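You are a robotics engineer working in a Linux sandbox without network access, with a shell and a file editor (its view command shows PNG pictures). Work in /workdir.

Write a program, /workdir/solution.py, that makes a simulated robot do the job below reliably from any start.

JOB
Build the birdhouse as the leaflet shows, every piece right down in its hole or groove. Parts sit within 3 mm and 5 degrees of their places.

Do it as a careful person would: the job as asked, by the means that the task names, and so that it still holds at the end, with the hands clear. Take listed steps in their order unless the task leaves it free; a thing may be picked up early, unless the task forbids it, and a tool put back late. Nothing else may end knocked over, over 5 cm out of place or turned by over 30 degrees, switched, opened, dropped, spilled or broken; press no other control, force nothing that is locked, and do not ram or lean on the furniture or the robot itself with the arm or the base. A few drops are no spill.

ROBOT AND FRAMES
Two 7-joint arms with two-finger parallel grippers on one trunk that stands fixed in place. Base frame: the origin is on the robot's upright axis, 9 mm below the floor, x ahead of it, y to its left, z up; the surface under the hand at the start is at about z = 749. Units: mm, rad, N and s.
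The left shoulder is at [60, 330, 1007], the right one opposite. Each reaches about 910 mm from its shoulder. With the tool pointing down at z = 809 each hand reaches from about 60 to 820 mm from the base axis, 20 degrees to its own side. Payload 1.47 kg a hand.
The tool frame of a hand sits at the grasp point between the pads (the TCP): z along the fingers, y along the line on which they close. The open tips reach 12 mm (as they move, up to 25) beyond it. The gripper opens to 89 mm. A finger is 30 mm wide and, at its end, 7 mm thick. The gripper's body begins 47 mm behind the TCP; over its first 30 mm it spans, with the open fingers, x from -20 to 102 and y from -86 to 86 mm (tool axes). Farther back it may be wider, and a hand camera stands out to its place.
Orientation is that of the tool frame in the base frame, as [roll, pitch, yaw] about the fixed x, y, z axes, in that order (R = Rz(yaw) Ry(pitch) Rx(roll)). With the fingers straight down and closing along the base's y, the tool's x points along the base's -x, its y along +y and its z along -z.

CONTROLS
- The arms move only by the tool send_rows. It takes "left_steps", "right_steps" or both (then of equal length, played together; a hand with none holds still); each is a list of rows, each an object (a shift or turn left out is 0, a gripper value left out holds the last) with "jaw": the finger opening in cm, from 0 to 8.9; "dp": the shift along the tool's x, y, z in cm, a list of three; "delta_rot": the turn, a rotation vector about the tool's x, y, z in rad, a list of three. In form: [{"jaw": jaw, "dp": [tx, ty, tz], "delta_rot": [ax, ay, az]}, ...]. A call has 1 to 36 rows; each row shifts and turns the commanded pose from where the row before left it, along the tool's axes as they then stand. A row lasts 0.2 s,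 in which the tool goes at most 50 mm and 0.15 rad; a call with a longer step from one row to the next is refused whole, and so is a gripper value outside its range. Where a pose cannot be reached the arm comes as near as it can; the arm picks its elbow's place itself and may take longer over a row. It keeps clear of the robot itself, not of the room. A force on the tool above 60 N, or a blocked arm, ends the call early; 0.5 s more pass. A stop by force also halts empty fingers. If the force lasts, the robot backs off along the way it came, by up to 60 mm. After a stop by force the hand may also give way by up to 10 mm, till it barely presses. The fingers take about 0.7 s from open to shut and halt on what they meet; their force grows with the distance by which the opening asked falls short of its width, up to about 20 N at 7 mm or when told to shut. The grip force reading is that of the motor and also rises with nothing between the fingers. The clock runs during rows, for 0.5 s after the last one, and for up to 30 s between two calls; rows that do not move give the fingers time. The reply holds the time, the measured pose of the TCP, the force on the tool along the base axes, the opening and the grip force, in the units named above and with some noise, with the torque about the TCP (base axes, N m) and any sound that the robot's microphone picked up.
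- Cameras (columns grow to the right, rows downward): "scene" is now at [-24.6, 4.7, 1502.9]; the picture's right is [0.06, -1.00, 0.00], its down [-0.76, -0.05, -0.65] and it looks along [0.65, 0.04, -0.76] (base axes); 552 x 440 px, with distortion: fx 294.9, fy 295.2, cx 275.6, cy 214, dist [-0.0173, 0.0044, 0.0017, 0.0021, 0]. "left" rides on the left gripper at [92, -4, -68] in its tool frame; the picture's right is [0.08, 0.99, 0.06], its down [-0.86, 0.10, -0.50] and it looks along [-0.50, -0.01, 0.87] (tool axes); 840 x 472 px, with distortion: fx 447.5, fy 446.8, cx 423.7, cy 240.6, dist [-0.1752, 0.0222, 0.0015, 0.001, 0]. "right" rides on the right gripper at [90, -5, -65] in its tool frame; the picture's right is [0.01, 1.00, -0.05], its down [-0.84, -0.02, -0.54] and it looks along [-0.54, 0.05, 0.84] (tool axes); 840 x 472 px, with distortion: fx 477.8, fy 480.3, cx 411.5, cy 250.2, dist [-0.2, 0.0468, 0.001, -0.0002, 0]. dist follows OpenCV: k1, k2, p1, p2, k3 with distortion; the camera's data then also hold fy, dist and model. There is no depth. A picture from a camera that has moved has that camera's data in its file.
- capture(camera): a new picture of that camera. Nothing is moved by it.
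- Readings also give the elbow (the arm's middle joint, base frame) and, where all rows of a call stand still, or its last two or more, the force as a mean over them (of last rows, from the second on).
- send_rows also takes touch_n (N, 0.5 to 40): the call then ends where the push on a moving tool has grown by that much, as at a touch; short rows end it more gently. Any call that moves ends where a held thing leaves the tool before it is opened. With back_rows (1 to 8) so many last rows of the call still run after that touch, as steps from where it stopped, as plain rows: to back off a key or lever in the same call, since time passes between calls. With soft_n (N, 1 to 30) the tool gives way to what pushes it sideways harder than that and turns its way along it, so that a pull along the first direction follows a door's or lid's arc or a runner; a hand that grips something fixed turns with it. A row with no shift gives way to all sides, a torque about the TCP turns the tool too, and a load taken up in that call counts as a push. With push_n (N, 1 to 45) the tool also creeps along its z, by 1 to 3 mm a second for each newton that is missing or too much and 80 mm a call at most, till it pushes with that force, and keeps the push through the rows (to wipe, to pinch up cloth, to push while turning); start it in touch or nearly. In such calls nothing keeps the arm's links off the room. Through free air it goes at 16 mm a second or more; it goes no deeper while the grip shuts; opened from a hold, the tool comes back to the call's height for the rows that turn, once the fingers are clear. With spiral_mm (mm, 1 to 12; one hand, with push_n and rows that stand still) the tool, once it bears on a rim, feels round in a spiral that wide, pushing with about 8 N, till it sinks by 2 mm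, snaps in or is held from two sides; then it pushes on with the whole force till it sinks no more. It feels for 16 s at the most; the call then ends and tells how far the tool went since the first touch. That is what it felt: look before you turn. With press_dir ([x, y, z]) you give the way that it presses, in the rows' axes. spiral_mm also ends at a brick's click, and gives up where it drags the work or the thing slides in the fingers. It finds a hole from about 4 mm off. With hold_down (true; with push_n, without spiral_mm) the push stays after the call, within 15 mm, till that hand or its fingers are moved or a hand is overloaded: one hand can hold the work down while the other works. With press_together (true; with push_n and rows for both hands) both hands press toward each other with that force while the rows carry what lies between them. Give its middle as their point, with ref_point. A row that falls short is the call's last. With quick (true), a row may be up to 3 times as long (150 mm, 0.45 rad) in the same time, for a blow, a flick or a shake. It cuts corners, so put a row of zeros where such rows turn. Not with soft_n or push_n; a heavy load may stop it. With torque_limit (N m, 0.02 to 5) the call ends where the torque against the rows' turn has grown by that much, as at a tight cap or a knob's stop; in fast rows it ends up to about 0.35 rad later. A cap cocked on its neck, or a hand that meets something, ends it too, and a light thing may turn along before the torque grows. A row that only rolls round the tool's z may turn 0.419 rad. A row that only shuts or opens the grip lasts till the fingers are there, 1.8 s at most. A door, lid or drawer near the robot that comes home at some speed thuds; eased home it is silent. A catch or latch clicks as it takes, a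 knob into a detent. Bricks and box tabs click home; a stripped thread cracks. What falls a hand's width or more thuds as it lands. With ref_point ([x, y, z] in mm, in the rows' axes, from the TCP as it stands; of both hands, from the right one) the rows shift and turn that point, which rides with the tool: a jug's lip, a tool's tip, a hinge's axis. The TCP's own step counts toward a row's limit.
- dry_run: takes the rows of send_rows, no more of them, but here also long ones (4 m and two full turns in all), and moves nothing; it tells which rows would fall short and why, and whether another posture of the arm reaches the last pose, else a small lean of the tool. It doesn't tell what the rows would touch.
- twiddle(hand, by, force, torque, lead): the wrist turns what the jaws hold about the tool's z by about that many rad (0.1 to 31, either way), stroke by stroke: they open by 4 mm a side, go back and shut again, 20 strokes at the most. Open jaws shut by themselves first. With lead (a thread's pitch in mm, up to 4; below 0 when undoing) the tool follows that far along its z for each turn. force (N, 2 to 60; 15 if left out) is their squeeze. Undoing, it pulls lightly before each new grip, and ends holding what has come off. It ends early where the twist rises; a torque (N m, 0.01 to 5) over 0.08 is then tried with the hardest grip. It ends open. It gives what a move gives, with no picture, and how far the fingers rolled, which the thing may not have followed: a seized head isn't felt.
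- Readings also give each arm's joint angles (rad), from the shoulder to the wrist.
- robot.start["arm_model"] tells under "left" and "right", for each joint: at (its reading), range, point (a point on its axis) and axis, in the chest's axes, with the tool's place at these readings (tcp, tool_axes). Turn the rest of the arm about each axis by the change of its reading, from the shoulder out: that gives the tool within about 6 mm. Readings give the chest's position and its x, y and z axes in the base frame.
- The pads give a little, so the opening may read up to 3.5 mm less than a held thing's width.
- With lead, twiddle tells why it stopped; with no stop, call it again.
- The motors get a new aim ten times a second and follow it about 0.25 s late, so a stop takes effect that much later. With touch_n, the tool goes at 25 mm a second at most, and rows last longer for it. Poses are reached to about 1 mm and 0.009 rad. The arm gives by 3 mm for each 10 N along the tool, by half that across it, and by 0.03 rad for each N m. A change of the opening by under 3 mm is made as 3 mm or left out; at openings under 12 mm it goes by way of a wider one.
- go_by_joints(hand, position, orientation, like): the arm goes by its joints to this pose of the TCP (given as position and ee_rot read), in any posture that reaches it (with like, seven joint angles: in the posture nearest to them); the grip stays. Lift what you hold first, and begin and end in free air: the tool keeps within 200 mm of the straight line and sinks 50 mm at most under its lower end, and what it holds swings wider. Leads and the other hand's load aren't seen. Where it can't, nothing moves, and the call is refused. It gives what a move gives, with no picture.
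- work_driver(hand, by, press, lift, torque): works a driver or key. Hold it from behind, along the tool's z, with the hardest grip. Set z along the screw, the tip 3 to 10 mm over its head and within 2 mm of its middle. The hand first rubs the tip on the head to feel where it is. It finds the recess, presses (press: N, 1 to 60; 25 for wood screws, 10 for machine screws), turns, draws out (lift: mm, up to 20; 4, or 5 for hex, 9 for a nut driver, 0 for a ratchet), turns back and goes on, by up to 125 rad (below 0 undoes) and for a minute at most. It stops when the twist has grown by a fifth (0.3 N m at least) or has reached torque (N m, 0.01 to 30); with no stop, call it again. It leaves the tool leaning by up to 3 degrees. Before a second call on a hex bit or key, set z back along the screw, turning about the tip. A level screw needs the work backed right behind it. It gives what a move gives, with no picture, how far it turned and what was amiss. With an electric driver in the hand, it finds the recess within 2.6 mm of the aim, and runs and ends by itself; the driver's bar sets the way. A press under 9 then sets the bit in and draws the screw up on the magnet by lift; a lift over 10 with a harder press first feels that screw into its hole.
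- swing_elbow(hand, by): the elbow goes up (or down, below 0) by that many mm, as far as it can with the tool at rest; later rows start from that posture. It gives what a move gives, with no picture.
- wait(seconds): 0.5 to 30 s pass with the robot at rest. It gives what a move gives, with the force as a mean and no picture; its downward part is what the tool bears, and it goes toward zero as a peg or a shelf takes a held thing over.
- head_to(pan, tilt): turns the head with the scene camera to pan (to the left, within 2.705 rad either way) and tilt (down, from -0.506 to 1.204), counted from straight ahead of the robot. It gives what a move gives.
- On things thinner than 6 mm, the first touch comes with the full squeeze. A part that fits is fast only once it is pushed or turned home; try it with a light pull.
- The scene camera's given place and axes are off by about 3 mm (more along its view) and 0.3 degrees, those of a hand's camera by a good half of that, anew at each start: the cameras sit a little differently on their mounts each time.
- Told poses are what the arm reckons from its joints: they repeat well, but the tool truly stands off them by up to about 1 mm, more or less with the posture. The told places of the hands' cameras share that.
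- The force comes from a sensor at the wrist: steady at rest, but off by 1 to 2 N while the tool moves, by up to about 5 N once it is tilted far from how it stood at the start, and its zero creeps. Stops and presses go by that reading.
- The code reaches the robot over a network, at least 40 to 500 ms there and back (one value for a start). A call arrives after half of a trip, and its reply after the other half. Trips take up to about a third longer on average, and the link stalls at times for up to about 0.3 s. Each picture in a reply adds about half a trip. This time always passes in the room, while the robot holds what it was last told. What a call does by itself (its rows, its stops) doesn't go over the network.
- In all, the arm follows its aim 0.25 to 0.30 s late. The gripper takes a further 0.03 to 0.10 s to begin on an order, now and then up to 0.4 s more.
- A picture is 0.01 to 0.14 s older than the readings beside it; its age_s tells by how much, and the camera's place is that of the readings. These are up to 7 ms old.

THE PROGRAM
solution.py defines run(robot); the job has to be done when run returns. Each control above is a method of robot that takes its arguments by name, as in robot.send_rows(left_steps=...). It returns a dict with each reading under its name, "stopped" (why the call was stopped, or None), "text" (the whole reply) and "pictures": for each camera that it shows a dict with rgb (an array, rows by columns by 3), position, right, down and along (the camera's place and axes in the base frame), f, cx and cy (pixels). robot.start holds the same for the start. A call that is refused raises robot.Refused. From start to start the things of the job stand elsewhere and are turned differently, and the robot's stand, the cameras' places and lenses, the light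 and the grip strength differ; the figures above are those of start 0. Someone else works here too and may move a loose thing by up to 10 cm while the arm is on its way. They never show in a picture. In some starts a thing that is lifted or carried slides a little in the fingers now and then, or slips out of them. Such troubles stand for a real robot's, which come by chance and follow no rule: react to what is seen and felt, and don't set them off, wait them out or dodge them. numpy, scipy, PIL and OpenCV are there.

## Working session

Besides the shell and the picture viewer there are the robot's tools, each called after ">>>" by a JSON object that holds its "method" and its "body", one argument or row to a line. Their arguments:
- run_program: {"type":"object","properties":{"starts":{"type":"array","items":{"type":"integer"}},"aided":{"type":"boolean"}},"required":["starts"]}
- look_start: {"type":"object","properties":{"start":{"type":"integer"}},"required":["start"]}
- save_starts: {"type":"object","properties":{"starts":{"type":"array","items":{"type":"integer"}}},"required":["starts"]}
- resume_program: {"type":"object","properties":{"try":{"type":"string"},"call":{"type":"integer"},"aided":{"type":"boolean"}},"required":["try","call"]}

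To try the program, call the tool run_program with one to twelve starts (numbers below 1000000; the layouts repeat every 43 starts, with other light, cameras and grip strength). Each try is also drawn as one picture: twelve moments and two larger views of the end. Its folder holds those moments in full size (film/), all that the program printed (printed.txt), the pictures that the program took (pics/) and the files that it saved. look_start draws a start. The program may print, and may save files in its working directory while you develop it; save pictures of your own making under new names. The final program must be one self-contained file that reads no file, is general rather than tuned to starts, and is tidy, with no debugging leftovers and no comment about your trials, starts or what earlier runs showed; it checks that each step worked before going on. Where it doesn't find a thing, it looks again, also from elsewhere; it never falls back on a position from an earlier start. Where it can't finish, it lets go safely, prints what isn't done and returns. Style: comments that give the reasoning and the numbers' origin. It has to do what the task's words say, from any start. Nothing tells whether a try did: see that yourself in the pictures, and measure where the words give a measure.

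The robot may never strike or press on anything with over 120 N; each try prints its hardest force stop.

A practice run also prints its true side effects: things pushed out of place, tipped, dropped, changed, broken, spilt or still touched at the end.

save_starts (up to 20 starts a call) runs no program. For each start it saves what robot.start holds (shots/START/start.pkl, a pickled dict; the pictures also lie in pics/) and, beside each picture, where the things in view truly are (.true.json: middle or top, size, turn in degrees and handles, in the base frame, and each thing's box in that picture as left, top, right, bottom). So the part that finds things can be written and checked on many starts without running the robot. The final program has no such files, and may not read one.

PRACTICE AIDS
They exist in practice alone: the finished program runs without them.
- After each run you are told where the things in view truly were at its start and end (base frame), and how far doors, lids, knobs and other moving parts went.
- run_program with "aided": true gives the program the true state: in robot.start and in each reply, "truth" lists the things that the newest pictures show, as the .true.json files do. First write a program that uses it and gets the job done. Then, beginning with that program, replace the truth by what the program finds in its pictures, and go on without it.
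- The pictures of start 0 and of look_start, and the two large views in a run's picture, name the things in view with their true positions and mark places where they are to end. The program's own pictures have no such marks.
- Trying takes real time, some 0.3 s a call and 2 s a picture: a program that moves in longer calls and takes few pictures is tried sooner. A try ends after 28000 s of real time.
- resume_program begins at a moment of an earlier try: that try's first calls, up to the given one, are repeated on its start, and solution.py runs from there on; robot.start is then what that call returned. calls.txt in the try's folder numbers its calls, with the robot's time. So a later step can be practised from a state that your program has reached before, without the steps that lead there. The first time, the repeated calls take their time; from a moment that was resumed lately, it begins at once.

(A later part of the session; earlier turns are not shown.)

```bash
cd /workdir; sed -n 380,860p solution.py
```

```text
FINEST = 0.4  # mm: the edges are rounded by about this, so finer pixels are taken together


def hidden(eye, points, things, owner=None):
    """Which points can't be seen from eye. Things other than the owner count 0.6 mm larger."""
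    out = np.zeros(len(points), bool)
    rays = unit(points - eye)
    for thing in things:
        to = thing.middle - eye
        near = ~out & (to @ to - np.maximum(rays @ to, 0) ** 2 < (thing.radius + 1) ** 2)
        if near.any():
            grow = -0.1 if thing is owner else 1.5 if thing.kind == "hand" else 0.6
            entries = thing.shape.entries(thing.local(eye), thing.local(points[near]), grow)
            out[near] = entries.min(1) < 1
    return out


def tints(rgb):
    """For each pixel: log R/G, log G/B and log G."""
    return np.log(np.maximum(rgb, 0) + 8) @ np.array([[1, 0, 0], [-1, 1, 1], [0, -1, 0]], "f")


class View:
    """A picture, undistorted; T is the camera's pose (x right, y down, z along the view)."""

    def __init__(self, picture, camera, correction, tool=None, hands=()):
        self.camera, self.tool, self.hands = camera, tool, list(hands)
        axes = np.array([picture["right"], picture["down"], picture["along"]]).T
        self.told = pose(picture["position"], Rotation.from_matrix(axes).as_matrix())
        self.T = self.told @ correction
        self.f = float(picture["f"])
        height, width = picture["rgb"].shape[:2]
        lens = np.array([[self.f, 0, picture["cx"]], [0, picture.get("fy", self.f), picture["cy"]],
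                         [0, 0, 1]])
        self.size = np.array([int(1.2 * width), int(1.12 * height)])  # room for the barrel
        self.centre = np.round(self.size / 2) + lens[:2, 2] % 1
        ideal = np.array([[self.f, 0, self.centre[0]], [0, self.f, self.centre[1]], [0, 0, 1]])
        u, v = cv2.initUndistortRectifyMap(lens, np.array(picture.get("dist", np.zeros(5)), float),
                                           None, ideal, tuple(self.size), cv2.CV_32FC1)
        self.valid = (u > 2) & (v > 2) & (u < width - 3) & (v < height - 3)
        smooth = cv2.GaussianBlur(picture["rgb"].astype(np.uint16) * 128, (0, 0), 0.6)
        self.fine = cv2.remap(smooth, u, v, cv2.INTER_CUBIC, borderMode=cv2.BORDER_REPLICATE)

    @property
    def eye(self):
        return self.T[:3, 3]

    def project(self, points):
        c = (points - self.eye) @ self.T[:3, :3]
        depth = np.maximum(c[..., 2], 1.0)
        return self.f * c[..., :2] / depth[..., None] + self.centre, depth

    def shows(self, pixels):
        u, v = np.moveaxis(np.clip(np.round(pixels), 0, self.size - 1).astype(int), -1, 0)
        return self.valid[v, u] & (pixels > 2).all(-1) & (pixels < self.size - 3).all(-1)

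    def sample(self, pixels):
        flat = pixels.reshape(len(pixels), -1, 2).astype(np.float32)
        out = cv2.remap(self.fine, flat, None, cv2.INTER_LINEAR, borderMode=cv2.BORDER_REPLICATE)
        return out.reshape(pixels.shape[:-1] + (3,)) / np.float32(128)


def visible_edges(thing, view, others, spacing):
    """Samples of the edges in sight, spacing pixels apart: place, direction, outward, weight."""
    p, d, n1, n2 = thing.shape.edge_samples()
    to_eye = thing.local(view.eye) - p
    far = norm(to_eye)
    c1, c2, lengthwise = ((v * to_eye).sum(1) / far for v in (n1, n2, d))
    bend = (n1 * n2).sum(1)
    outline = c1 * c2 < 0
    # A crease is fainter than an outline, merges with it on a face seen edge-on, and doesn't
    # exist between the facets of a round thing.
    crease = np.select([bend > 0.9999, bend < 0.9], [1.0, 0.5], 0.0)
    weight = np.where(outline, 1.0, crease * np.clip(np.minimum(c1, c2) / 0.15 - 0.5, 0, 1))
    pixel = np.maximum(far / view.f, FINEST)
    share = Shape.EDGE_STEP * np.sqrt(np.maximum(1 - lengthwise ** 2, 0)) / pixel / spacing
    keep = np.flatnonzero((weight > 0) & (np.arange(len(p)) * 0.618034 % 1 < share))
    keep = keep[view.shows(view.project(thing.world(p[keep]))[0])]
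    screens = [thing] + [o for o in others if o is not thing] + view.hands
    keep = keep[~hidden(view.eye, thing.world(p[keep]), screens, thing)]
    R = thing.T[:3, :3]
    return thing.world(p[keep]), d[keep] @ R.T, unit(n1 + n2)[keep] @ R.T, weight[keep]


class Edges:
    """For each visible edge sample of a thing, the picture's edges within reach pixels of it."""

    CANDIDATES = 6

    def __init__(self, thing, view, others, reach, spacing):
        self.thing, self.view = thing, view
        self.points, along, self.outward, self.weight = visible_edges(thing, view, others, spacing)
        if not len(self.points):
            return
        self.pixels, depth = view.project(self.points)
        tangent = unit(view.project(self.points + 0.1 * along)[0] - self.pixels)
        normal = tangent[:, ::-1] * (1, -1)
        coarse = np.maximum(FINEST * view.f / depth, 1)[:, None]
        # Pixels along the normal for each mm that the point moves in the base frame.
        inward = -((self.pixels - view.centre) * normal).sum(1)
        self.gain = np.c_[view.f * normal, inward] / depth[:, None] / coarse @ view.T[:3, :3].T

        across = np.arange(-reach - 2, reach + 3)
        normal, tangent = ((coarse * v)[:, None, None] for v in (normal, tangent))
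        strip = view.sample(self.pixels[:, None, None] + across[:, None] * normal
                            + np.array([-1.5, 0, 1.5])[:, None, None] * tangent)
        profile = strip.mean(1)
        slope = norm(profile[:, 2:] - profile[:, :-2]) / 2
        sideways = norm(strip[:, 2, 2:-2] - strip[:, 0, 2:-2]) / 3
        before, here, after = slope[:, :-2], slope[:, 1:-1], slope[:, 2:]
        contrast = here / (norm(profile[:, 2:-2]) + 60)
        # Grain gives a contrast of about 0.01 a pixel, true edges 0.03 to 0.3.
        strength = contrast ** 2 / (contrast ** 2 + 0.035 ** 2)
        strength *= (here > before) & (here >= after) & (here > 1.7 * sideways)
        peak = across[2:-2] + 0.5 * (before - after) / np.minimum(before + after - 2 * here, -1e-6)
        best = np.argsort(-strength, axis=1)[:, :self.CANDIDATES]
        self.strength = np.take_along_axis(strength, best, 1)
        self.offset = np.where(self.strength > 0, np.take_along_axis(peak, best, 1), 0)

    def support(self):
        """From 0 to 1 for each sample: how well a picture edge lies right on it."""
        return (self.strength * np.exp(-0.5 * (self.offset / 1.1) ** 2)).max(1)


def measure_edges(things, views, others, reach, spacing):
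    found = (Edges(t, v, others, reach, spacing) for t in things for v in views)
    return [e for e in found if len(e.points)]


def edge_support(things, views, others):
    """The share of the things' visible edges that the pictures bear out, and their amount."""
    edges = measure_edges(things, views, list(things) + list(others), 3, 3)
    total = sum(e.weight.sum() for e in edges)
    return sum(e.weight @ e.support() for e in edges) / max(total, 1.0), total


class Freedom:
    """A correction shared by things or views, each in a frame of its own.

    spread gives the expected size of its shift (3), its turn (3) and, if there is a seventh
    value, its change of scale. The correction is kept in units of the spread."""

    def __init__(self, members, frames, spread):
        frames = frames if isinstance(frames, list) else [frames] * len(members)
        self.frames = dict(zip(members, frames))
        self.spread = np.r_[spread, np.zeros(7 - len(spread))]
        self.used = np.flatnonzero(self.spread)
        self.value = np.zeros(len(self.used))

    def jacobian(self, edges):
        for member, sign in ((edges.thing, 1), (edges.view, -1)):
            if member in self.frames:
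                A = self.frames[member]
                arm = edges.points - A[:3, 3]
                J = np.c_[edges.gain @ A[:3, :3], np.cross(arm, edges.gain) @ A[:3, :3],
                          (arm * edges.gain).sum(1)]
                return sign * (J * self.spread)[:, self.used]
        return np.zeros((len(edges.points), len(self.used)))

    def move(self, step):
        self.value += step
        d = np.zeros(7)
        d[self.used] = step * self.spread[self.used]
        for member, A in self.frames.items():
            local = inv(A) @ member.T
            if d[6]:
                local[:3, 3] *= 1 + d[6]
                member.scale *= 1 + d[6]
            member.T = A @ pose(d[:3], rot(d[3:6])) @ local
            self.frames[member] = A @ pose(d[:3])


class Rounding:
    """The freedom of a thing to look a little slimmer in a view, lest it be taken to be farther."""

    used, value = [0], np.zeros(1)

    def __init__(self, thing, view):
        self.thing, self.view = thing, view

    def jacobian(self, edges):
        own = edges.thing is self.thing and edges.view is self.view
        return own * FINEST * (edges.gain * edges.outward).sum(1, keepdims=True)

    def move(self, step):
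        """The shape itself stays as it is."""


def on_table(things, shift, turn, rise=0.0, tilt=0.0, growth=0.0):
    """The freedom of things that stand together, about the foot of the first."""
    return Freedom(things, pose(things[0].T[:3, 3]), (shift, shift, rise, tilt, tilt, turn, growth))


def arm_errors(views):
    """The told poses are off by up to 1 mm, differently in each posture of the arm."""
    return [Freedom([v], v.tool, (0.5, 0.5, 0.5, 0.001, 0.001, 0.001)) for v in views
            if v.tool is not None]


def mount_errors(views):
    """How each camera may sit off its told place: the scene camera by 3 mm and 0.3 degrees."""
    freedoms = []
    for camera in sorted({v.camera for v in views}):
        own = [v for v in views if v.camera == camera]
        spread = np.array([3, 3, 4, 0.006, 0.006, 0.006]) * (1 if camera == "scene" else 0.55)
        freedoms.append(Freedom(own, [v.T for v in own], spread))
    return freedoms


def settle_mounts(views):
    """Give all views of a camera their mean correction, and return it for each camera."""
    mounts = {}
    for camera in {v.camera for v in views}:
        own = [inv(v.told) @ v.T for v in views if v.camera == camera]
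        mounts[camera] = pose(np.mean(own, 0)[:3, 3], rot(np.mean([rotvec(T) for T in own], 0)))
    for view in views:
        view.T = view.told @ mounts[view.camera]
    return mounts


def solve_edges(edges, freedoms, reach, guesses):
    """The corrections that best lay the samples on picture edges, from several first guesses.

    Each sample is drawn softly to its candidates, within a width that shrinks to a pixel."""
    J = np.vstack([np.hstack([f.jacobian(e) for f in freedoms]) for e in edges])
    offset, strength, weight = (np.concatenate([getattr(e, name) for e in edges])
                                for name in ("offset", "strength", "weight"))
    weight = 0.5 * weight  # neighbouring samples share their errors
    so_far = np.concatenate([f.value for f in freedoms])
    steps = np.random.default_rng(0).normal(size=(guesses, len(so_far)))
    moved = np.sqrt(((steps @ J.T) ** 2).mean(1))
    steps *= np.minimum(1, 0.6 * reach / np.maximum(moved, 1e-6))[:, None]
    steps[:3] = 0
    first_width = np.r_[reach / 3, reach / 2, 1.0, np.full(guesses, reach / 6)][:guesses]
    for progress in np.minimum(np.linspace(0, 1.3, 13), 1):
        width = (np.maximum(first_width, 1.0) ** (1 - progress) * 0.9 ** progress)[:, None]
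        miss = offset - (steps @ J.T)[..., None]
        pull = strength * np.exp(-0.5 * (miss / width[..., None]) ** 2)
        total = pull.sum(2)
        trust = weight / (total + 0.2) / width
        H = np.swapaxes((trust * total)[..., None] * J, 1, 2) @ J + np.eye(len(so_far))
        g = (trust * (pull * miss).sum(2)) @ J - so_far - steps
        steps = steps + np.linalg.solve(H, g[..., None])[..., 0]
    merit = np.log(pull.max(2) + 0.2) @ weight - 0.5 * ((so_far + steps) ** 2).sum(1)
    return steps[np.argmax(merit)]


def fit(things, views, others, freedoms, reach, guesses=16):
    """Move things and views, within their freedoms, till the edges agree (reach in pixels)."""
    others = list(things) + [o for o in others if o not in things]
    rounds = [(reach, 7, guesses)] * (reach > 5) + [(5, 4, 1), (3, 3, 1)]
    for reach, spacing, guesses in rounds:
        edges = measure_edges(things, views, others, reach, spacing)
        if not edges:
            return
        step = solve_edges(edges, freedoms, reach, guesses)
        for freedom in freedoms:
            freedom.move(step[:len(freedom.used)])
            step = step[len(freedom.used):]


# ----------------------------------------------------------------------------------------------
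# Searching by colour, for poses near enough that the edges can take over
# ----------------------------------------------------------------------------------------------

# Taken against that of the table top in the same camera, a tint hardly depends on light and colour
# cast. For each paint, from TABLE to DARK, as sampled on the kit: the mean (3), the deviations (3)
# and the correlations (3).
PAINTS = np.array([
    (0.00, 0.00, -0.01, 0.018, 0.037, 0.19, 0.17, -0.32, -0.67),
    (0.50, 0.36, 1.06, 0.090, 0.134, 0.22, 0.13, -0.02, -0.05),
    (0.33, 0.26, 1.57, 0.059, 0.103, 0.31, 0.01, -0.04, -0.53),
    (0.18, 0.01, 1.59, 0.044, 0.075, 0.29, 0.36, -0.51, -0.55),
    (0.19, 0.09, 1.65, 0.051, 0.077, 0.25, 0.18, -0.43, -0.46),
    (0.54, -0.13, 1.28, 0.070, 0.100, 0.23, -0.34, -0.35, -0.44),
    (-0.02, 0.05, 1.46, 0.046, 0.058, 0.22, 0.27, -0.44, -0.43),
    (-0.02, -0.30, 1.13, 0.053, 0.100, 0.28, 0.46, 0.06, -0.25),
    (0.25, 0.54, 1.75, 0.070, 0.162, 0.25, 0.65, -0.51, -0.35),
    (0.61, 0.18, 0.91, 0.116, 0.152, 0.33, -0.14, -0.30, -0.21),
    (0.58, 0.30, 0.27, 0.180, 0.220, 0.65, 0.33, -0.70, -0.20)])
CAST_SHARE = (0.8, 0.5, 0.7)  # so much of a change in the table's tint shows on the other paints
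GREEN, GREEN_SPREAD = np.array([-0.09, 0.34, 4.85]), np.array([0.06, 0.07, 0.3])


def table_tint(views, points):
    """The commonest tint about the table's green, at points that mostly lie on the table."""
    pixels = [v.project(points)[0] for v in views]
    seen = tints(np.vstack([v.sample(p)[v.shows(p)] for v, p in zip(views, pixels)]))
    tint = GREEN
    for width in np.linspace(2, 0.5, 12):
        weight = np.exp(-0.5 * norm((seen - tint) / GREEN_SPREAD / width) ** 2) + 1e-12
        tint = weight @ seen / weight.sum()
    return tint


def misfit(off, paint):
    """How ill a paint fits tints so far off its mean: -2 log of a Student's t with 6 degrees."""
    deviations, (a, b, c) = PAINTS[paint, 3:6], PAINTS[paint, 6:]
    spread = np.outer(deviations, deviations) * [[1, a, b], [a, 1, c], [b, c, 1]]
    squares = (off @ np.linalg.inv(spread) * off).sum(-1)
    return 9 * np.log1p(squares / 6) + np.log(np.linalg.det(spread))


def paint_misfits(seen, table):
    """The misfit of each paint, along a new last axis."""
    means = [table] + list(PAINTS[1:, :3] + table * CAST_SHARE)
    misfits = np.stack([misfit(seen - mean, paint) for paint, mean in enumerate(means)], -1)
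    # Where even the green is nearly at its limit of 255, any pale paint may have burnt out.
    burnt = (seen[..., 2:] > np.log(240)) & (PAINTS[:, 2] > 1.2)
    return np.where(burnt, misfits.min(-1, keepdims=True) - 6, misfits)


class Evidence:
    """What a view shows that the known things don't explain, for each paint: 1 where a pixel has
    that paint, 0 where it has some other new one, and -1 where it looks as expected."""

    def __init__(self, view, table, known):
        self.view = view
        v, u = np.mgrid[:view.size[1]:2, :view.size[0]:2]
        seen = tints(view.sample(np.dstack([u, v])))
        misfits = paint_misfits(seen, table)
        rays = np.dstack([(np.dstack([u, v]) - view.centre) / view.f, np.ones(u.shape)])
        self.rays = rays = (unit(rays) @ view.T[:3, :3].T).astype(np.float32)
        self.range = np.where(view.valid[::2, ::2], 2000.0, 0.0)  # to the first known surface
        surfaces = np.full(u.shape, -1)  # numbered by thing and paint
        for i, thing in enumerate(list(known) + view.hands):
            to = thing.middle - view.eye
            near = to @ to - np.maximum(rays @ to, 0) ** 2 < thing.radius ** 2
            entries = 2000 * thing.shape.entries(
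                thing.local(view.eye), thing.local(view.eye + 2000 * rays[near]), 0.7)
            own = i * len(PAINTS) + np.array([p.colour for p in thing.shape.prisms])
            nearer = entries.min(1) < self.range[near]
            surfaces[near] = np.where(nearer, own[entries.argmin(1)], surfaces[near])
            self.range[near] = np.minimum(entries.min(1), self.range[near])
        expected = misfits[..., TABLE].copy()
        for surface in np.unique(surfaces[surfaces >= 0]):
            # A known surface may also look as most of it does in this view.
            on, paint = surfaces == surface, surface % len(PAINTS)
            as_seen = misfit(seen[on] - np.median(seen[on], 0), paint)
            expected[on] = np.minimum(misfits[on, paint], as_seen)
        better = (expected[..., None] - misfits).astype(np.float32) / 3
        most = better.max(2, keepdims=True)
        self.maps = (np.clip(np.minimum(better, 1.5 + 0.6 * (better - most)), -1, 1)
                     + np.clip(2 * most - 1, -1, 1)).astype(np.float16) / 2

    def keep_to(self, table):
        """Disregard what is seen against the room, which may have any colour."""
        eye, far = self.view.eye, self.range == 2000
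        entries = table.shape.entries(table.local(eye), table.local(eye + 2000 * self.rays[far]))
        self.range[far] = np.where(entries[:, 0] < 1, 2000, 0)

    def at(self, points, paints):
        """The evidence at these points, and whether they could be seen."""
        pixels = np.round(self.view.project(points)[0] / 2)
        u, v = np.moveaxis(np.clip(pixels, 0, (self.view.size - 1) // 2).astype(int), -1, 0)
        seen = ((u == pixels[..., 0]) & (v == pixels[..., 1])
                & (norm(points - self.view.eye) < self.range[v, u] + 5))
        return seen * self.maps[v, u, paints].astype(float), seen


def mean_evidence(evidence, points, paint):
    values, seen = zip(*(e.at(points, paint) for e in evidence))
    return np.sum(values, 0) / (np.sum(seen, 0) + 0.5)


def plane_grid(low, high, z, step):
    x, y = np.mgrid[low[0]:high[0]:step, low[1]:high[1]:step]
    return np.dstack([x, y, np.full(x.shape, z)])


class Template:
    """Samples of the surface of things that stand together, in the frame of the first.

    With a halo, samples of the table round its foot count against a pose where they are covered."""

    def __init__(self, things, halo, ground):
        rows, first = [], things[0]
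        if halo:
            ring = Shape([box(*2.15 * first.shape.high[:2], 0, 1000)])
            points, normals, _, _ = ring.surface_samples(80)
            area = 100 * first.shape.surface_samples(400)[3] / len(points)
            rows.append((first.scale * points * (1, 1, 0), unit(normals + 0.3 * Z),
                         np.full(len(points), first.shape.paint), np.full(len(points), -area)))
        for thing in things:
            count = 400 if thing is first else 60
            points, normals, paints, area = thing.shape.surface_samples(count)
            T = inv(first.T) @ thing.T
            rows.append((apply(T, thing.scale * points), normals @ T[:3, :3].T, paints,
                         np.full(len(points), area)))
        self.points, self.normals, self.paints, self.areas = map(np.concatenate, zip(*rows))
        self.middle, self.radius = first.scale * first.shape.middle, first.radius
        self.corners, self.ground = first.scale * first.shape.corners - self.middle, ground

    def raised(self, R, p):
        """The middles, raised where the thing would else reach into the table."""
        sunk = self.ground - p[:, 2] - (R[:, 2] @ self.corners.T).min(1)
        return p + np.outer(np.maximum(sunk, 0), Z)

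    def scores(self, R, p, evidence):
        """The mean evidence on the surface in sight, at each orientation and middle."""
        points = (self.points - self.middle) @ np.swapaxes(R, 1, 2) + p[:, None]
        normals = self.normals @ np.swapaxes(R, 1, 2)
        total, amount = 0, 0.2 * self.areas.sum()  # a glimpse proves less than a full view
        for e in evidence:
            facing = self.areas * np.maximum((normals * unit(e.view.eye - points)).sum(2), 0)
            values, seen = e.at(points, self.paints)
            total, amount = total + (facing * values).sum(1), amount + np.abs(facing * seen).sum(1)
        return total / amount

    def climb(self, R, p, evidence, free):
        """Better a pose by random steps that shrink: (score, pose). Unless free, it stays level."""
        random = np.random.default_rng(0)
        spread = np.r_[0.15 * self.radius * np.array([1, 1, free]), 0.3 * np.array([free, free, 1])]
        for size in np.geomspace(1, 0.1, 16 if free else 9):
            steps = size * spread * random.normal(size=(24, 6))
            steps[0] = 0
            turned = Rotation.from_rotvec(steps[:, 3:]).as_matrix() @ R
            moved = self.raised(turned, p + steps[:, :3])
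            scores = self.scores(turned, moved, evidence)
            R, p = turned[scores.argmax()], moved[scores.argmax()]
        return scores.max(), pose(p - R @ self.middle, R)


def likely_spots(evidence, grid, allowed, paint, size, count):
    """The count points of the grid round which the paint is densest, size apart."""
    step = norm(grid[1, 0] - grid[0, 0])
    density = np.maximum(mean_evidence(evidence, grid, paint), 0) * allowed
    density = cv2.GaussianBlur(density.astype(np.float32), (0, 0), 0.35 * size / step)
    spots = []
    while len(spots) < count and density.max() > 0.02:
        spots.append(grid.reshape(-1, 3)[density.argmax()])
        density[norm(grid - spots[-1]) < size] = 0
    return spots


def rough_poses(first, template, rests, spots, evidence, free, tries):
    """Distinct poses of a thing, from so many tries at each spot. The better come first, but
    those near a better one are put back, lest one false spot crowd the others out."""
    turned = [level(0, 0, 0, yaw) @ rest for rest in rests for yaw in yaws(first, rest)]
    R = np.array(turned)[:, :3, :3]
    climbed = []
    for spot in spots:
        p = template.raised(R, spot[None] * (1, 1, free))
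        climbed += [template.climb(R[i], p[i], evidence, free)
                    for i in np.argsort(-template.scores(R, p, evidence))[:tries]]
    climbed.sort(key=lambda result: -result[0])
    ranked = []
    for score, T in climbed:
        thing = first.at(T)
        near = [t for _, t in ranked if norm(t.middle - thing.middle) < thing.radius]
        if score > 0.5 * climbed[0][0] and all(apart(t, T) > 0.3 * t.radius for t in near):
            ranked.append((score * 0.85 ** len(near), thing))
    return [thing.T for _, thing in sorted(ranked, key=lambda result: -result[0])]


def yaws(thing, rest):
    """Turns about the upright, 30 degrees apart, in which a resting thing looks different."""
    turns = thing.shape.turns if abs(rest[2, 2]) > 0.99 else 1
    return np.arange(0, 2 * np.pi / turns - 0.01, np.pi / 6)


def likenesses(thing, T):
    """The poses in which the thing looks as it does at T."""
    turns = thing.shape.turns
    return [T @ level(0, 0, 0, 2 * np.pi * k / turns) for k in range(turns)]


def apart(thing, T):
    """How far the thing's farthest corner is from its place at the pose T or at one like it."""
    return min(norm(thing.at(like).corners - thing.corners).max() for like in likenesses(thing, T))


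# ----------------------------------------------------------------------------------------------
# What stands where
# ----------------------------------------------------------------------------------------------

TABLE_GUESS = 745  # the height of the top as told, good to about 15 mm; it is then measured
PLAIN = 0.55  # a right pose has from this share of its edges borne out up to 0.9
SURE = 0.42  # halfway from there to 0.3, the most that a wrong pose gets by chance
LIKELY = 0.33  # enough for a thing that is looked for only where it is expected
GONE = 0.22  # where a thing is no longer, its unfitted edges get about 0.1
```

```bash
cd /workdir; sed -n 860,1330p solution.py
```

```text
GONE = 0.22  # where a thing is no longer, its unfitted edges get about 0.1
CLEARLY = 0.04  # more support than fits of one and the same pose differ by
LARGE = ("roof", "floor", "post rack", "wall rack", "ceiling", "leaflet")


class Trouble(Exception):
    """A step didn't work, and may be tried again."""


class Lost(Trouble):
    """A thing has to be looked for again."""

    def __init__(self, thing, why):
        super().__init__(f"the {thing.kind} {why}")
        self.thing = thing


class Stuck(Exception):
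    """The job can't be finished."""


def carried(things, T):
    """Copies of things that stand together, with the first at T."""
    return [t.at(T @ inv(things[0].T) @ t.T) for t in things]


def adopt(things, copies):
    for thing, copy in zip(things, copies):
        thing.T, thing.scale = copy.T, copy.scale


class Scene:
    def __init__(self):
        self.z, self.scale = TABLE_GUESS, 1.0
        self.table = None
        self.tints = {}  # of the table top, for each camera
        self.things = []
        self.base = {}  # for a piece, the rack or floor that it stands in

    def all(self, kind):
        return [t for t in self.things if t.kind == kind]

    def one(self, kind):
        return self.all(kind)[0]

    def group(self, thing):
        """The things that move as one with this thing, the lowest first."""
        base = self.base.get(thing, thing)
        return [base] + [t for t in self.things if self.base.get(t) is base]

    def besides(self, things):
        return [t for t in self.things if t not in things]

    def with_things(self, things):
        other = Scene()
        vars(other).update(vars(self), things=things)
        return other

    def free_seats(self, piece):
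        """The places for the piece in its rack that no other piece takes up: (rack, pose)."""
        if piece.kind not in RACKS:
            return []
        name, depth, places = RACKS[piece.kind]
        rack = self.one(name)
        seats = [rack.seat(*at, RACK_TOP - depth) for at in places]
        return [(rack, T) for T in seats
                if all(piece.at(T).gap(t, 2) > 1 for t in self.besides([piece, rack]))]

    def grid(self, z, step):
        return plane_grid(self.table.corners.min(0), self.table.corners.max(0), z, step)

    def inland(self, points):
        """How far the points are inside the table's outline, seen from above."""
        return (self.table.shape.high - np.abs(self.table.local(points)))[..., :2].min(-1)

    def overhang(self, thing):
        """How far a thing juts out over the table's far or side edges, where walls may stand."""
        normals, offsets = self.table.shape.normals[:4], self.table.shape.offsets[:4]
        away = normals @ self.table.local(np.zeros(3)) < offsets
        return (self.table.local(thing.corners) @ normals.T - offsets)[:, away].max()

    def clearance(self, bodies, things, enough):
        least = min(enough, *(body.corners[:, 2].min() - self.z for body in bodies))
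        for body, thing in itertools.product(bodies, things):
            least = body.gap(thing, least)
        return least

    def rests(self, thing):
        return [pose(self.scale * T[:3, 3] + self.z * Z, T[:3, :3]) for T in thing.shape.rests()]

    def evidence(self, views, known):
        return [Evidence(view, self.tints[view.camera], known) for view in views]

    def find_table(self, views):
        middle = plane_grid((350, -400), (750, 400), self.z, 8)
        for camera in {v.camera for v in views}:
            self.tints[camera] = table_tint([v for v in views if v.camera == camera], middle)
        grid = plane_grid((100, -1000), (1300, 1000), self.z, 8)
        green = mean_evidence(self.evidence(views, []), grid, TABLE) < -0.2
        green = cv2.morphologyEx(green.astype(np.uint8), cv2.MORPH_OPEN, np.ones((3, 3)))
        count, labels, stats, _ = cv2.connectedComponentsWithStats(green)
        if count < 2:
            raise Trouble("the table isn't in sight")
        areas = np.r_[0, stats[1:, cv2.CC_STAT_AREA]]
        top = grid[areas[labels] > areas.max() / 8]  # a row of things may cut the top in two
        centre, size, degrees = cv2.minAreaRect(top[:, :2].astype(np.float32))
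        self.table = Thing("table", level(*centre, 0, np.radians(degrees)), 1.0,
                           Shape([box(*size, self.z - 1, self.z)]))

    def search(self, things, views, near=None, free=False, seats=(), surveying=False):
        """Look for things that stand together: (support of their edges, copies as found).

        They are sought on the table (within near, a place and a distance) and at the seats; if
        free, in any attitude up to the house's height."""
        first, known = things[0], self.besides(things)
        evidence = self.evidence(views, known)
        for e in evidence * (not surveying):
            e.keep_to(self.table)
        big = first.shape.radius > 90
        rests = self.rests(first)[:1 if big and not free else None]
        points, normals, paints, _ = first.shape.surface_samples(400)
        paint = first.shape.paint
        heights = set()
        for rest in rests:
            upper = (paints == paint) & (normals @ rest[2, :3] > -0.5)
            heights.add(10 * round(apply(rest, first.scale * points[upper])[:, 2].mean() / 10))
        spots = []
        for z in self.z + np.arange(10, 160, 25) if free else sorted(heights):
            grid = self.grid(z, 8 if big else 4)
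            allowed = self.inland(grid) > 0.35 * first.radius
            if near is not None:
                allowed &= norm((grid - near[0])[..., :2]) < near[1]
            spots += likely_spots(evidence, grid, allowed, paint, 0.8 * first.radius, 5)
        template = Template(things, big and not free, self.z)
        best = (-np.inf, 0.0, things)

        def contest(poses, sunk=surveying):
            nonlocal best
            for T in poses:
                copies = carried(things, T)
                share, copy = self.try_pose(copies, views, known, free, surveying), copies[0]
                colour = template.scores(copy.T[None, :3, :3], copy.middle[None], evidence)[0]
                # Blocks have holes, so a piece that is plainly seen may reach into them.
                solid = [t for t in known if not big and (share < PLAIN or t.kind in HOLDS)]
                if (colour > 0.1 and share + 0.5 * colour > best[0]
                        and (sunk or self.clearance([copy], solid, 0) > -4)):
                    best = (share + 0.5 * colour, share, copies)

        # By colour, the sides of these look much alike.
        ways = {"floor": (0, 1, 2, 3), "roof": (0, 1), "post rack": (0, 2)}.get(first.kind, (0,))
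        contest(seats, True)
        for i, T in enumerate(rough_poses(first, template, rests, spots, evidence, free, 3)[:12]):
            if i < 2 or best[1] < PLAIN:
                contest(T @ level(0, 0, 0, k * np.pi / 2) for k in ways)
        if first.kind == "post rack":  # three of its posts also fit if it is taken one pitch off
            contest([best[2][0].seat(pitch, 0, 0) for pitch in (66, -66)])
        if len(rests) > 1 and best[1]:  # colour tells well where it lies, but hardly which way
            contest(rough_poses(first, template, rests, [best[2][0].middle], evidence, free, 12))
        if first.kind in WALLS and best[1]:  # it is all but square
            middle = pose(first.scale * first.shape.middle)
            contest([best[2][0].T @ middle @ pose(R=rot(k * np.pi / 2 * Y)) @ inv(middle)
                     for k in (1, 2, 3)])
        return best[1:]

    def try_pose(self, things, views, known, free, surveying):
        """Fit things from a rough pose, and tell how well the pictures bear them out."""
        first = things[0]
        fresh = not self.besides(self.all("leaflet"))  # the table's height isn't measured yet
        unknown = fresh or first.kind == "leaflet"  # nor is the thing's scale
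        tilt = 0.2 if free else 0.1 if tilt_of(first.T) > 0.5 else 0.0
        rise = 8 if free or fresh else 1
        turn = min(0.3, 15 / first.radius)
        freedoms = [Freedom(things, pose(first.middle if tilt else first.T[:3, 3]),
                            (8, 8, rise, tilt, tilt, turn, 0.06 * unknown))]
        as_told = [v.T for v in views]
        if surveying and first.radius > 60:
            freedoms += mount_errors(views)
        for reach in (24, 10) if unknown else (12,):
            fit(things, views, known, freedoms, reach, 8)
        share, amount = edge_support(things, views, known)
        for view, T in zip(views, as_told):
            view.T = T
        return share * amount / (amount + 5)

    def kit(self, kind):
        """A new thing, with the pieces that come in it."""
        base = Thing(kind, pose(), self.scale)
        stock = {"post rack": ["post", "fence"], "wall rack": ["plain wall"]}.get(kind, [])
        return [base] + [Thing(name, base.seat(*at, RACK_TOP - RACKS[name][1]), self.scale)
                         for name in stock for at in RACKS[name][2]]

    def find_missing(self, views, enough):
        """Look for the large things not yet found, the plainest first; returns those still missing.

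        Each one found explains a part of the views, so that the others may then stand out."""
        def missing():
            return [kind for kind in LARGE if not self.all(kind)]

        before = missing()
        for kind in before:
            share, things = self.search(self.kit(kind), views, surveying=True)
            if share > enough:
                self.things += things
                self.base.update({t: things[0] for t in things[1:]})
                if kind == "wall rack":
                    self.tell_walls(things[1:], views)
                if kind in ("roof", "floor", "post rack"):
                    self.calibrate(views)
        return before if missing() == before else self.find_missing(views, enough)

    def tell_walls(self, walls, views):
        """Give the four walls the kinds whose paints fit them best, taken together."""
        total = Counter()
        for wall, kind in itertools.product(walls, set(WALLS)):
            points, normals, paints, _ = SHAPES[kind].surface_samples(400)
            points, normals = wall.world(points), normals @ wall.T[:3, :3].T
            for view in views:
                pixels = view.project(points)[0]
                facing = (normals * unit(view.eye - points)).sum(1)
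                seen = (view.shows(pixels) & (facing > 0.2)
                        & ~hidden(view.eye, points, self.things + view.hands, wall))
                misfits = paint_misfits(tints(view.sample(pixels)), self.tints[view.camera])
                total[wall, kind] += (seen * facing) @ misfits[np.arange(len(paints)), paints]
        kinds = min(itertools.permutations(WALLS),
                    key=lambda kinds: sum(total[pair] for pair in zip(walls, kinds)))
        for wall, kind in zip(walls, kinds):
            wall.kind, wall.shape = kind, SHAPES[kind]

    def calibrate(self, views):
        """Fit the things, the table's height, the kit's scale and the cameras' mounts at once."""
        things = self.besides(self.all("leaflet"))
        feet = [pose(self.group(t)[0].T[:3, 3]) for t in things]
        freedoms = [on_table(self.group(t), 3, 0.03) for t in things if t not in self.base]
        freedoms.append(Freedom(things, feet, (0, 0, 5, 0, 0, 0, 0.02)))
        fit(things, views, self.things, freedoms + mount_errors(views) + arm_errors(views), 8, 2)
        self.z, self.scale = things[0].T[2, 3], things[0].scale

    def track(self, thing, views, enough=LIKELY):
        """Follow a small move of a thing, with all that stands with it; False if it is gone."""
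        group = self.group(thing)
        if edge_support([thing], views, self.things)[1] < 20:  # too little of it is in sight
            return True
        askew, others = tilt_of(group[0].T) > 0.05, self.besides(group)
        spread = (3, 3, 0.3, 0.01 * askew, 0.01 * askew, 4 / group[0].radius)
        share, copies = -1, group
        for shift in 7 * np.array([0 * X, X, -X, Y, -Y]):
            if share < PLAIN:
                moved = carried(group, shifted(group[0].T, shift))
                fit(moved, views, others, [Freedom(moved, pose(moved[0].middle), spread)], 12, 6)
                support = min(edge_support(some, views, others + moved)[0]
                              for some in (moved, [moved[group.index(thing)]]))
                if support > share + 2 * CLEARLY:
                    share, copies = support, moved
        if share > enough:
            adopt(group, copies)
        return share > enough

    def locate(self, thing, views, near, goal, enough):
        """Look for a thing that may have been moved or have fallen, even into its goal, and for
        whatever else in the views has moved. Returns whether it is found, and where it seems to be."""
        for base in self.besides(list(self.base) + [thing] * (thing.kind in HOLDS)):
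            if not self.track(base, views, PLAIN if thing in self.group(base) else LIKELY):
                around = near if base is thing else (base.middle, 160)
                share, copies = self.search(self.group(base), views, around, seats=[base.T])
                if share > SURE:
                    adopt(self.group(base), copies)
                elif thing in self.group(base):
                    return False, copies[0].middle
        if thing.kind not in HOLDS or thing in self.base and self.track(thing, views):
            return True, thing.middle
        self.base.pop(thing, None)
        racked = self.free_seats(thing)
        seats = [T for _, T in racked] + [goal, thing.T]
        share, (copy,) = self.search([thing], views, near, False, seats)
        near = (copy.middle, 0) if share > PLAIN else near
        other, (askew,) = self.search([thing], views, near, True, seats + [copy.T])
        if other > share + 0.08:  # with more freedom, a fit is always a little better
            share, copy = other, askew
        if thing.kind in ("plain wall", "ceiling") and copy.T[2, 2] < 0:
            board = copy.shape.prisms[0]  # its outline fits as well either way up
            copy.T = copy.seat(*2 * board.corners.mean(0)) @ pose(R=rot(np.pi * Y))
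        if share > enough:
            thing.T = copy.T
            self.base.update({thing: rack for rack, T in racked if apart(thing, T) < 8})
        return share > enough, copy.middle


# ----------------------------------------------------------------------------------------------
# Planning: what the arms reach, how to hold each piece, and the way there
# ----------------------------------------------------------------------------------------------

SIDE = {"left": 1, "right": -1}
OTHER = {"left": "right", "right": "left"}
# From the arm's model: the lengths from shoulder to elbow and on to the wrist's centre, which
# lies 247 mm behind the TCP and 76 mm off the tool's axis.
UPPER_ARM, LOWER_ARM, WRIST_BACK, WRIST_OFF = 297.7, 351.1, 247, 76
ELBOW_OFF = 0.177  # the angle by which the elbow lies off the upper arm's axis
MOST_TWIST = 2.5  # beyond this roll of the hand, the arm takes up contorted postures
CRUISE = 165  # over the table: above anything that can be moved about (posts in their rack: 145)


def shoulder(hand):
    return np.array([60, 330 * SIDE[hand], 1007])


def wrist(hand, T):
    flange = T[:3, 3] - WRIST_BACK * T[:3, 2]
    to = shoulder(hand) - flange
    return flange + WRIST_OFF * unit(to - (to @ T[:3, 2]) * T[:3, 2])


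def spare_reach(hand, T):
    return UPPER_ARM + LOWER_ARM - norm(wrist(hand, T) - shoulder(hand))


def within_reach(hand, T):
    """The pose, drawn level toward the shoulder as far as it must be."""
    for _ in range(4):
        inward = unit((shoulder(hand) - T[:3, 3]) * (1, 1, 0))
        T = shifted(T, max(0, 3 - spare_reach(hand, T)) * inward)
    return T


def attitude(tilt, heading):
    """A tool that points down, its camera on the side of the heading, and is then tilted."""
    return rot(tilt) @ rot(heading * Z) @ np.diag([1.0, -1, -1])


def split_attitude(hand, T):
    """Tilt, heading and twist. The twist is 0 with the camera turned away from the shoulder, and
    the heading is counted so that the camera never swings through the shoulder's side."""
    tilt = turn_between(-Z, T[:3, 2])
    outward = azimuth(T[:3, 3] - WRIST_BACK * T[:3, 2] - shoulder(hand))
    twist = wrap(azimuth(rot(-tilt) @ T[:3, 0]) - outward)
    return tilt, outward + twist, twist


def strain(hand, T):
    """How awkward a pose is for the arm: near 0 if easy, infinite if out of its reach."""
    spare, twist = spare_reach(hand, T), abs(split_attitude(hand, T)[2])
    if not 2 < spare < 500 or twist > MOST_TWIST:
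        return np.inf
    crossing = max(0, -SIDE[hand] * apply(T, -WRIST_BACK * Z)[1])  # into the other arm's room
    return (2 * np.exp(-spare / 15) + np.exp((spare - 480) / 30) + 0.6 * (twist / MOST_TWIST) ** 4
            + (crossing / 220) ** 2)


def arm_bodies(hand, T, opening):
    """The hand and the forearm, with the elbow taken to stand upward."""
    centre = wrist(hand, T)
    back = shoulder(hand) - centre
    across = unit(np.cross(Z, back))
    along = rot(-corner_angle(LOWER_ARM, norm(back), UPPER_ARM) * across) @ unit(back)
    return [Thing("hand", T, shape=bulk_shape(round(opening))),
            Thing("arm", pose(centre, np.c_[np.cross(across, along), across, along]), 1, FOREARM)]


def cheapest(options, surcharge):
    """Yield options, given as (cost, option), by cost plus surcharge, which is slow to find."""
    heap = [(cost, i, False, option) for i, (cost, option) in enumerate(options) if cost < np.inf]
    heapq.heapify(heap)
    while heap:
        cost, i, final, option = heapq.heappop(heap)
        if cost == np.inf:
            return
        if final:
            yield cost, option
        else:
            heapq.heappush(heap, (cost + surcharge(option), i, True, option))


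# How each piece can be held: the bearing of the line on which the fingers close, the width there,
# a cost, the points to hold it at and how far the fingertips may reach past them, the best first.
WALL_HOLDS = [(90, 6, 0, [(x, 0, 80) for x in (0, 14, -14, 24, -24)], (20, 8))]
HOLDS = {
    "post": [(0, 24, 0, [(0, 0, z) for z in (88, 76, 100, 60)], (20, 9, 2))],
    "plain wall": WALL_HOLDS, "window wall": WALL_HOLDS, "door wall": WALL_HOLDS,
    "perch": [(0, 28, 0, [(0, 0, 50)], (17, 10, 3)), (0, 10, 3, [(0, 0, 20)], (8, 2))],
    "fence": [(90, 8, 0, [(x, 0, 38) for x in (0, 16, -16, 24, -24)], (14, 8, 3)),
              (0, 60, 0.6, [(0, y, 38) for y in (0, 6, -6, 10, -10)], (16, 8, 1, -6))],
    "ceiling": [(0, 30, 0, [(0, 0, 23)], (10, 5))],
    "roof": [(0, 22, 0, [(0, y, 78) for y in (0, 20, -20)], (10, 5))],
    "chimney": [(0, 26, 0, [(0, 0, 43)], (17, 9, 2)), (0, 22, 3, [(0, 0, 22)], (8, 1))],
}
# Leans of the tool against the piece, about the closing line; those over 1 are for fallen pieces.
LEANS = [0] + [side * lean for lean in (0.15, 0.3, 0.5, 0.65, 0.8, 1.05, 1.3, 1.57, 1.9, 2.3)
               for side in (1, -1)]
HOVER = 16  # a piece is brought so far above where it goes in, which clears the posts' 8 mm pegs
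OPEN_TO_TAKE, OPEN_TO_LEAVE = 14, 7  # the jaws' opening beyond the piece's width
SLOT_PLAY = 0.07  # rad: a wall has 1 mm of play in its 14 mm deep slot

Plan = namedtuple("Plan", "cost grip source target")
NO_PLAN = Plan(np.inf, None, None, None)


class Grip:
    """T is the tool's pose in the piece's frame. Grips of one style differ only by a shift."""

    def __init__(self, hand, T, width, style):
        self.hand, self.T, self.width, self.style = hand, T, width, style

    def at(self, T):
        return Grip(self.hand, T, self.width, self.style)

    def bodies(self, T, play):
        """The arm, with the piece at T and the jaws play wider than it."""
        return arm_bodies(self.hand, T @ self.T, self.width + play)


@lru_cache(None)
def grips(kind, scale):
    """Each way to hold a piece by which the pads alone touch it: (cost, grip)."""
    piece, found = Thing(kind, pose(), scale), []
    for bearing, width, extra, points, pasts in HOLDS[kind]:
        width = width * scale
        for point, past, lean in itertools.product(np.array(points), pasts, LEANS):
            R = attitude(0 * Z, np.radians(bearing + 90)) @ rot(lean * Y)
            T = pose(scale * point + (past - finger_reach(width)) * R[:, 2], R)
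            # A fingertip is as wide as the door's hole, and would wedge in the middle of it.
            if kind == "door wall" and norm(point + past / scale * R[:, 2] - DOOR_HOLE * Z) < 13:
                continue
            pad = apply(T, [(x, width / 2 - 1, finger_reach(width) - back)
                            for x in (-8, 0, 8) for back in (3, 9, 15)])
            if (piece.distance(pad).min() < 0
                    and Thing("hand", T, shape=bulk_shape(round(width + 4))).gap(piece, 2) > 1.2):
                cost = extra + norm(point - points[0]) / 25 + (pasts[0] - past) / 10
                found += [(cost + 1.5 * min(abs(lean), 1.05),
                           Grip(hand, T, width, (hand, width, lean))) for hand in SIDE]
    return found


def crowding(scene, bodies, things, least, enough):
    """A cost for coming near things or the room's walls; infinite nearer than least."""
    room = scene.clearance(bodies, things, enough)
    if room < least:
        return np.inf
    return 3 * (least / room - least / enough) + max(0, scene.overhang(bodies[0])) / 10


class Stand:
    """A pose in which a piece is taken or left. It moves with its base; sink is how far the piece
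    is down in its hole there, and play how much wider than it the jaws are opened."""

    def __init__(self, piece, base, T, sink, play, cost):
        self.piece, self.base, self.seat = piece, base, inv(base.T) @ T
        self.sink, self.play, self.cost = sink, play, cost
        self.top = piece.at(T).corners[:, 2].max()

    @property
    def T(self):
        return self.base.T @ self.seat


class Station:
    """A choice of stands."""

    def __init__(self, scene, stands):
        self.scene, self.stands, self.known = scene, stands, {}

    def best(self, grip):
        """The stand that suits the grip best: (cost, stand)."""
        def awkwardness(stand):
            tool = stand.T @ grip.T
            if tool[2, 2] > -0.4:
                return np.inf
            # The way must be upright till the piece is out of its hole, or the fingers over it.
            tips = apply(tool, finger_reach(grip.width) * Z)[2]
            lift = max(stand.sink + HOVER, stand.top + 3 - tips)
            return stand.cost + strain(grip.hand, shifted(tool, lift * Z))

        def closeness(stand):
```

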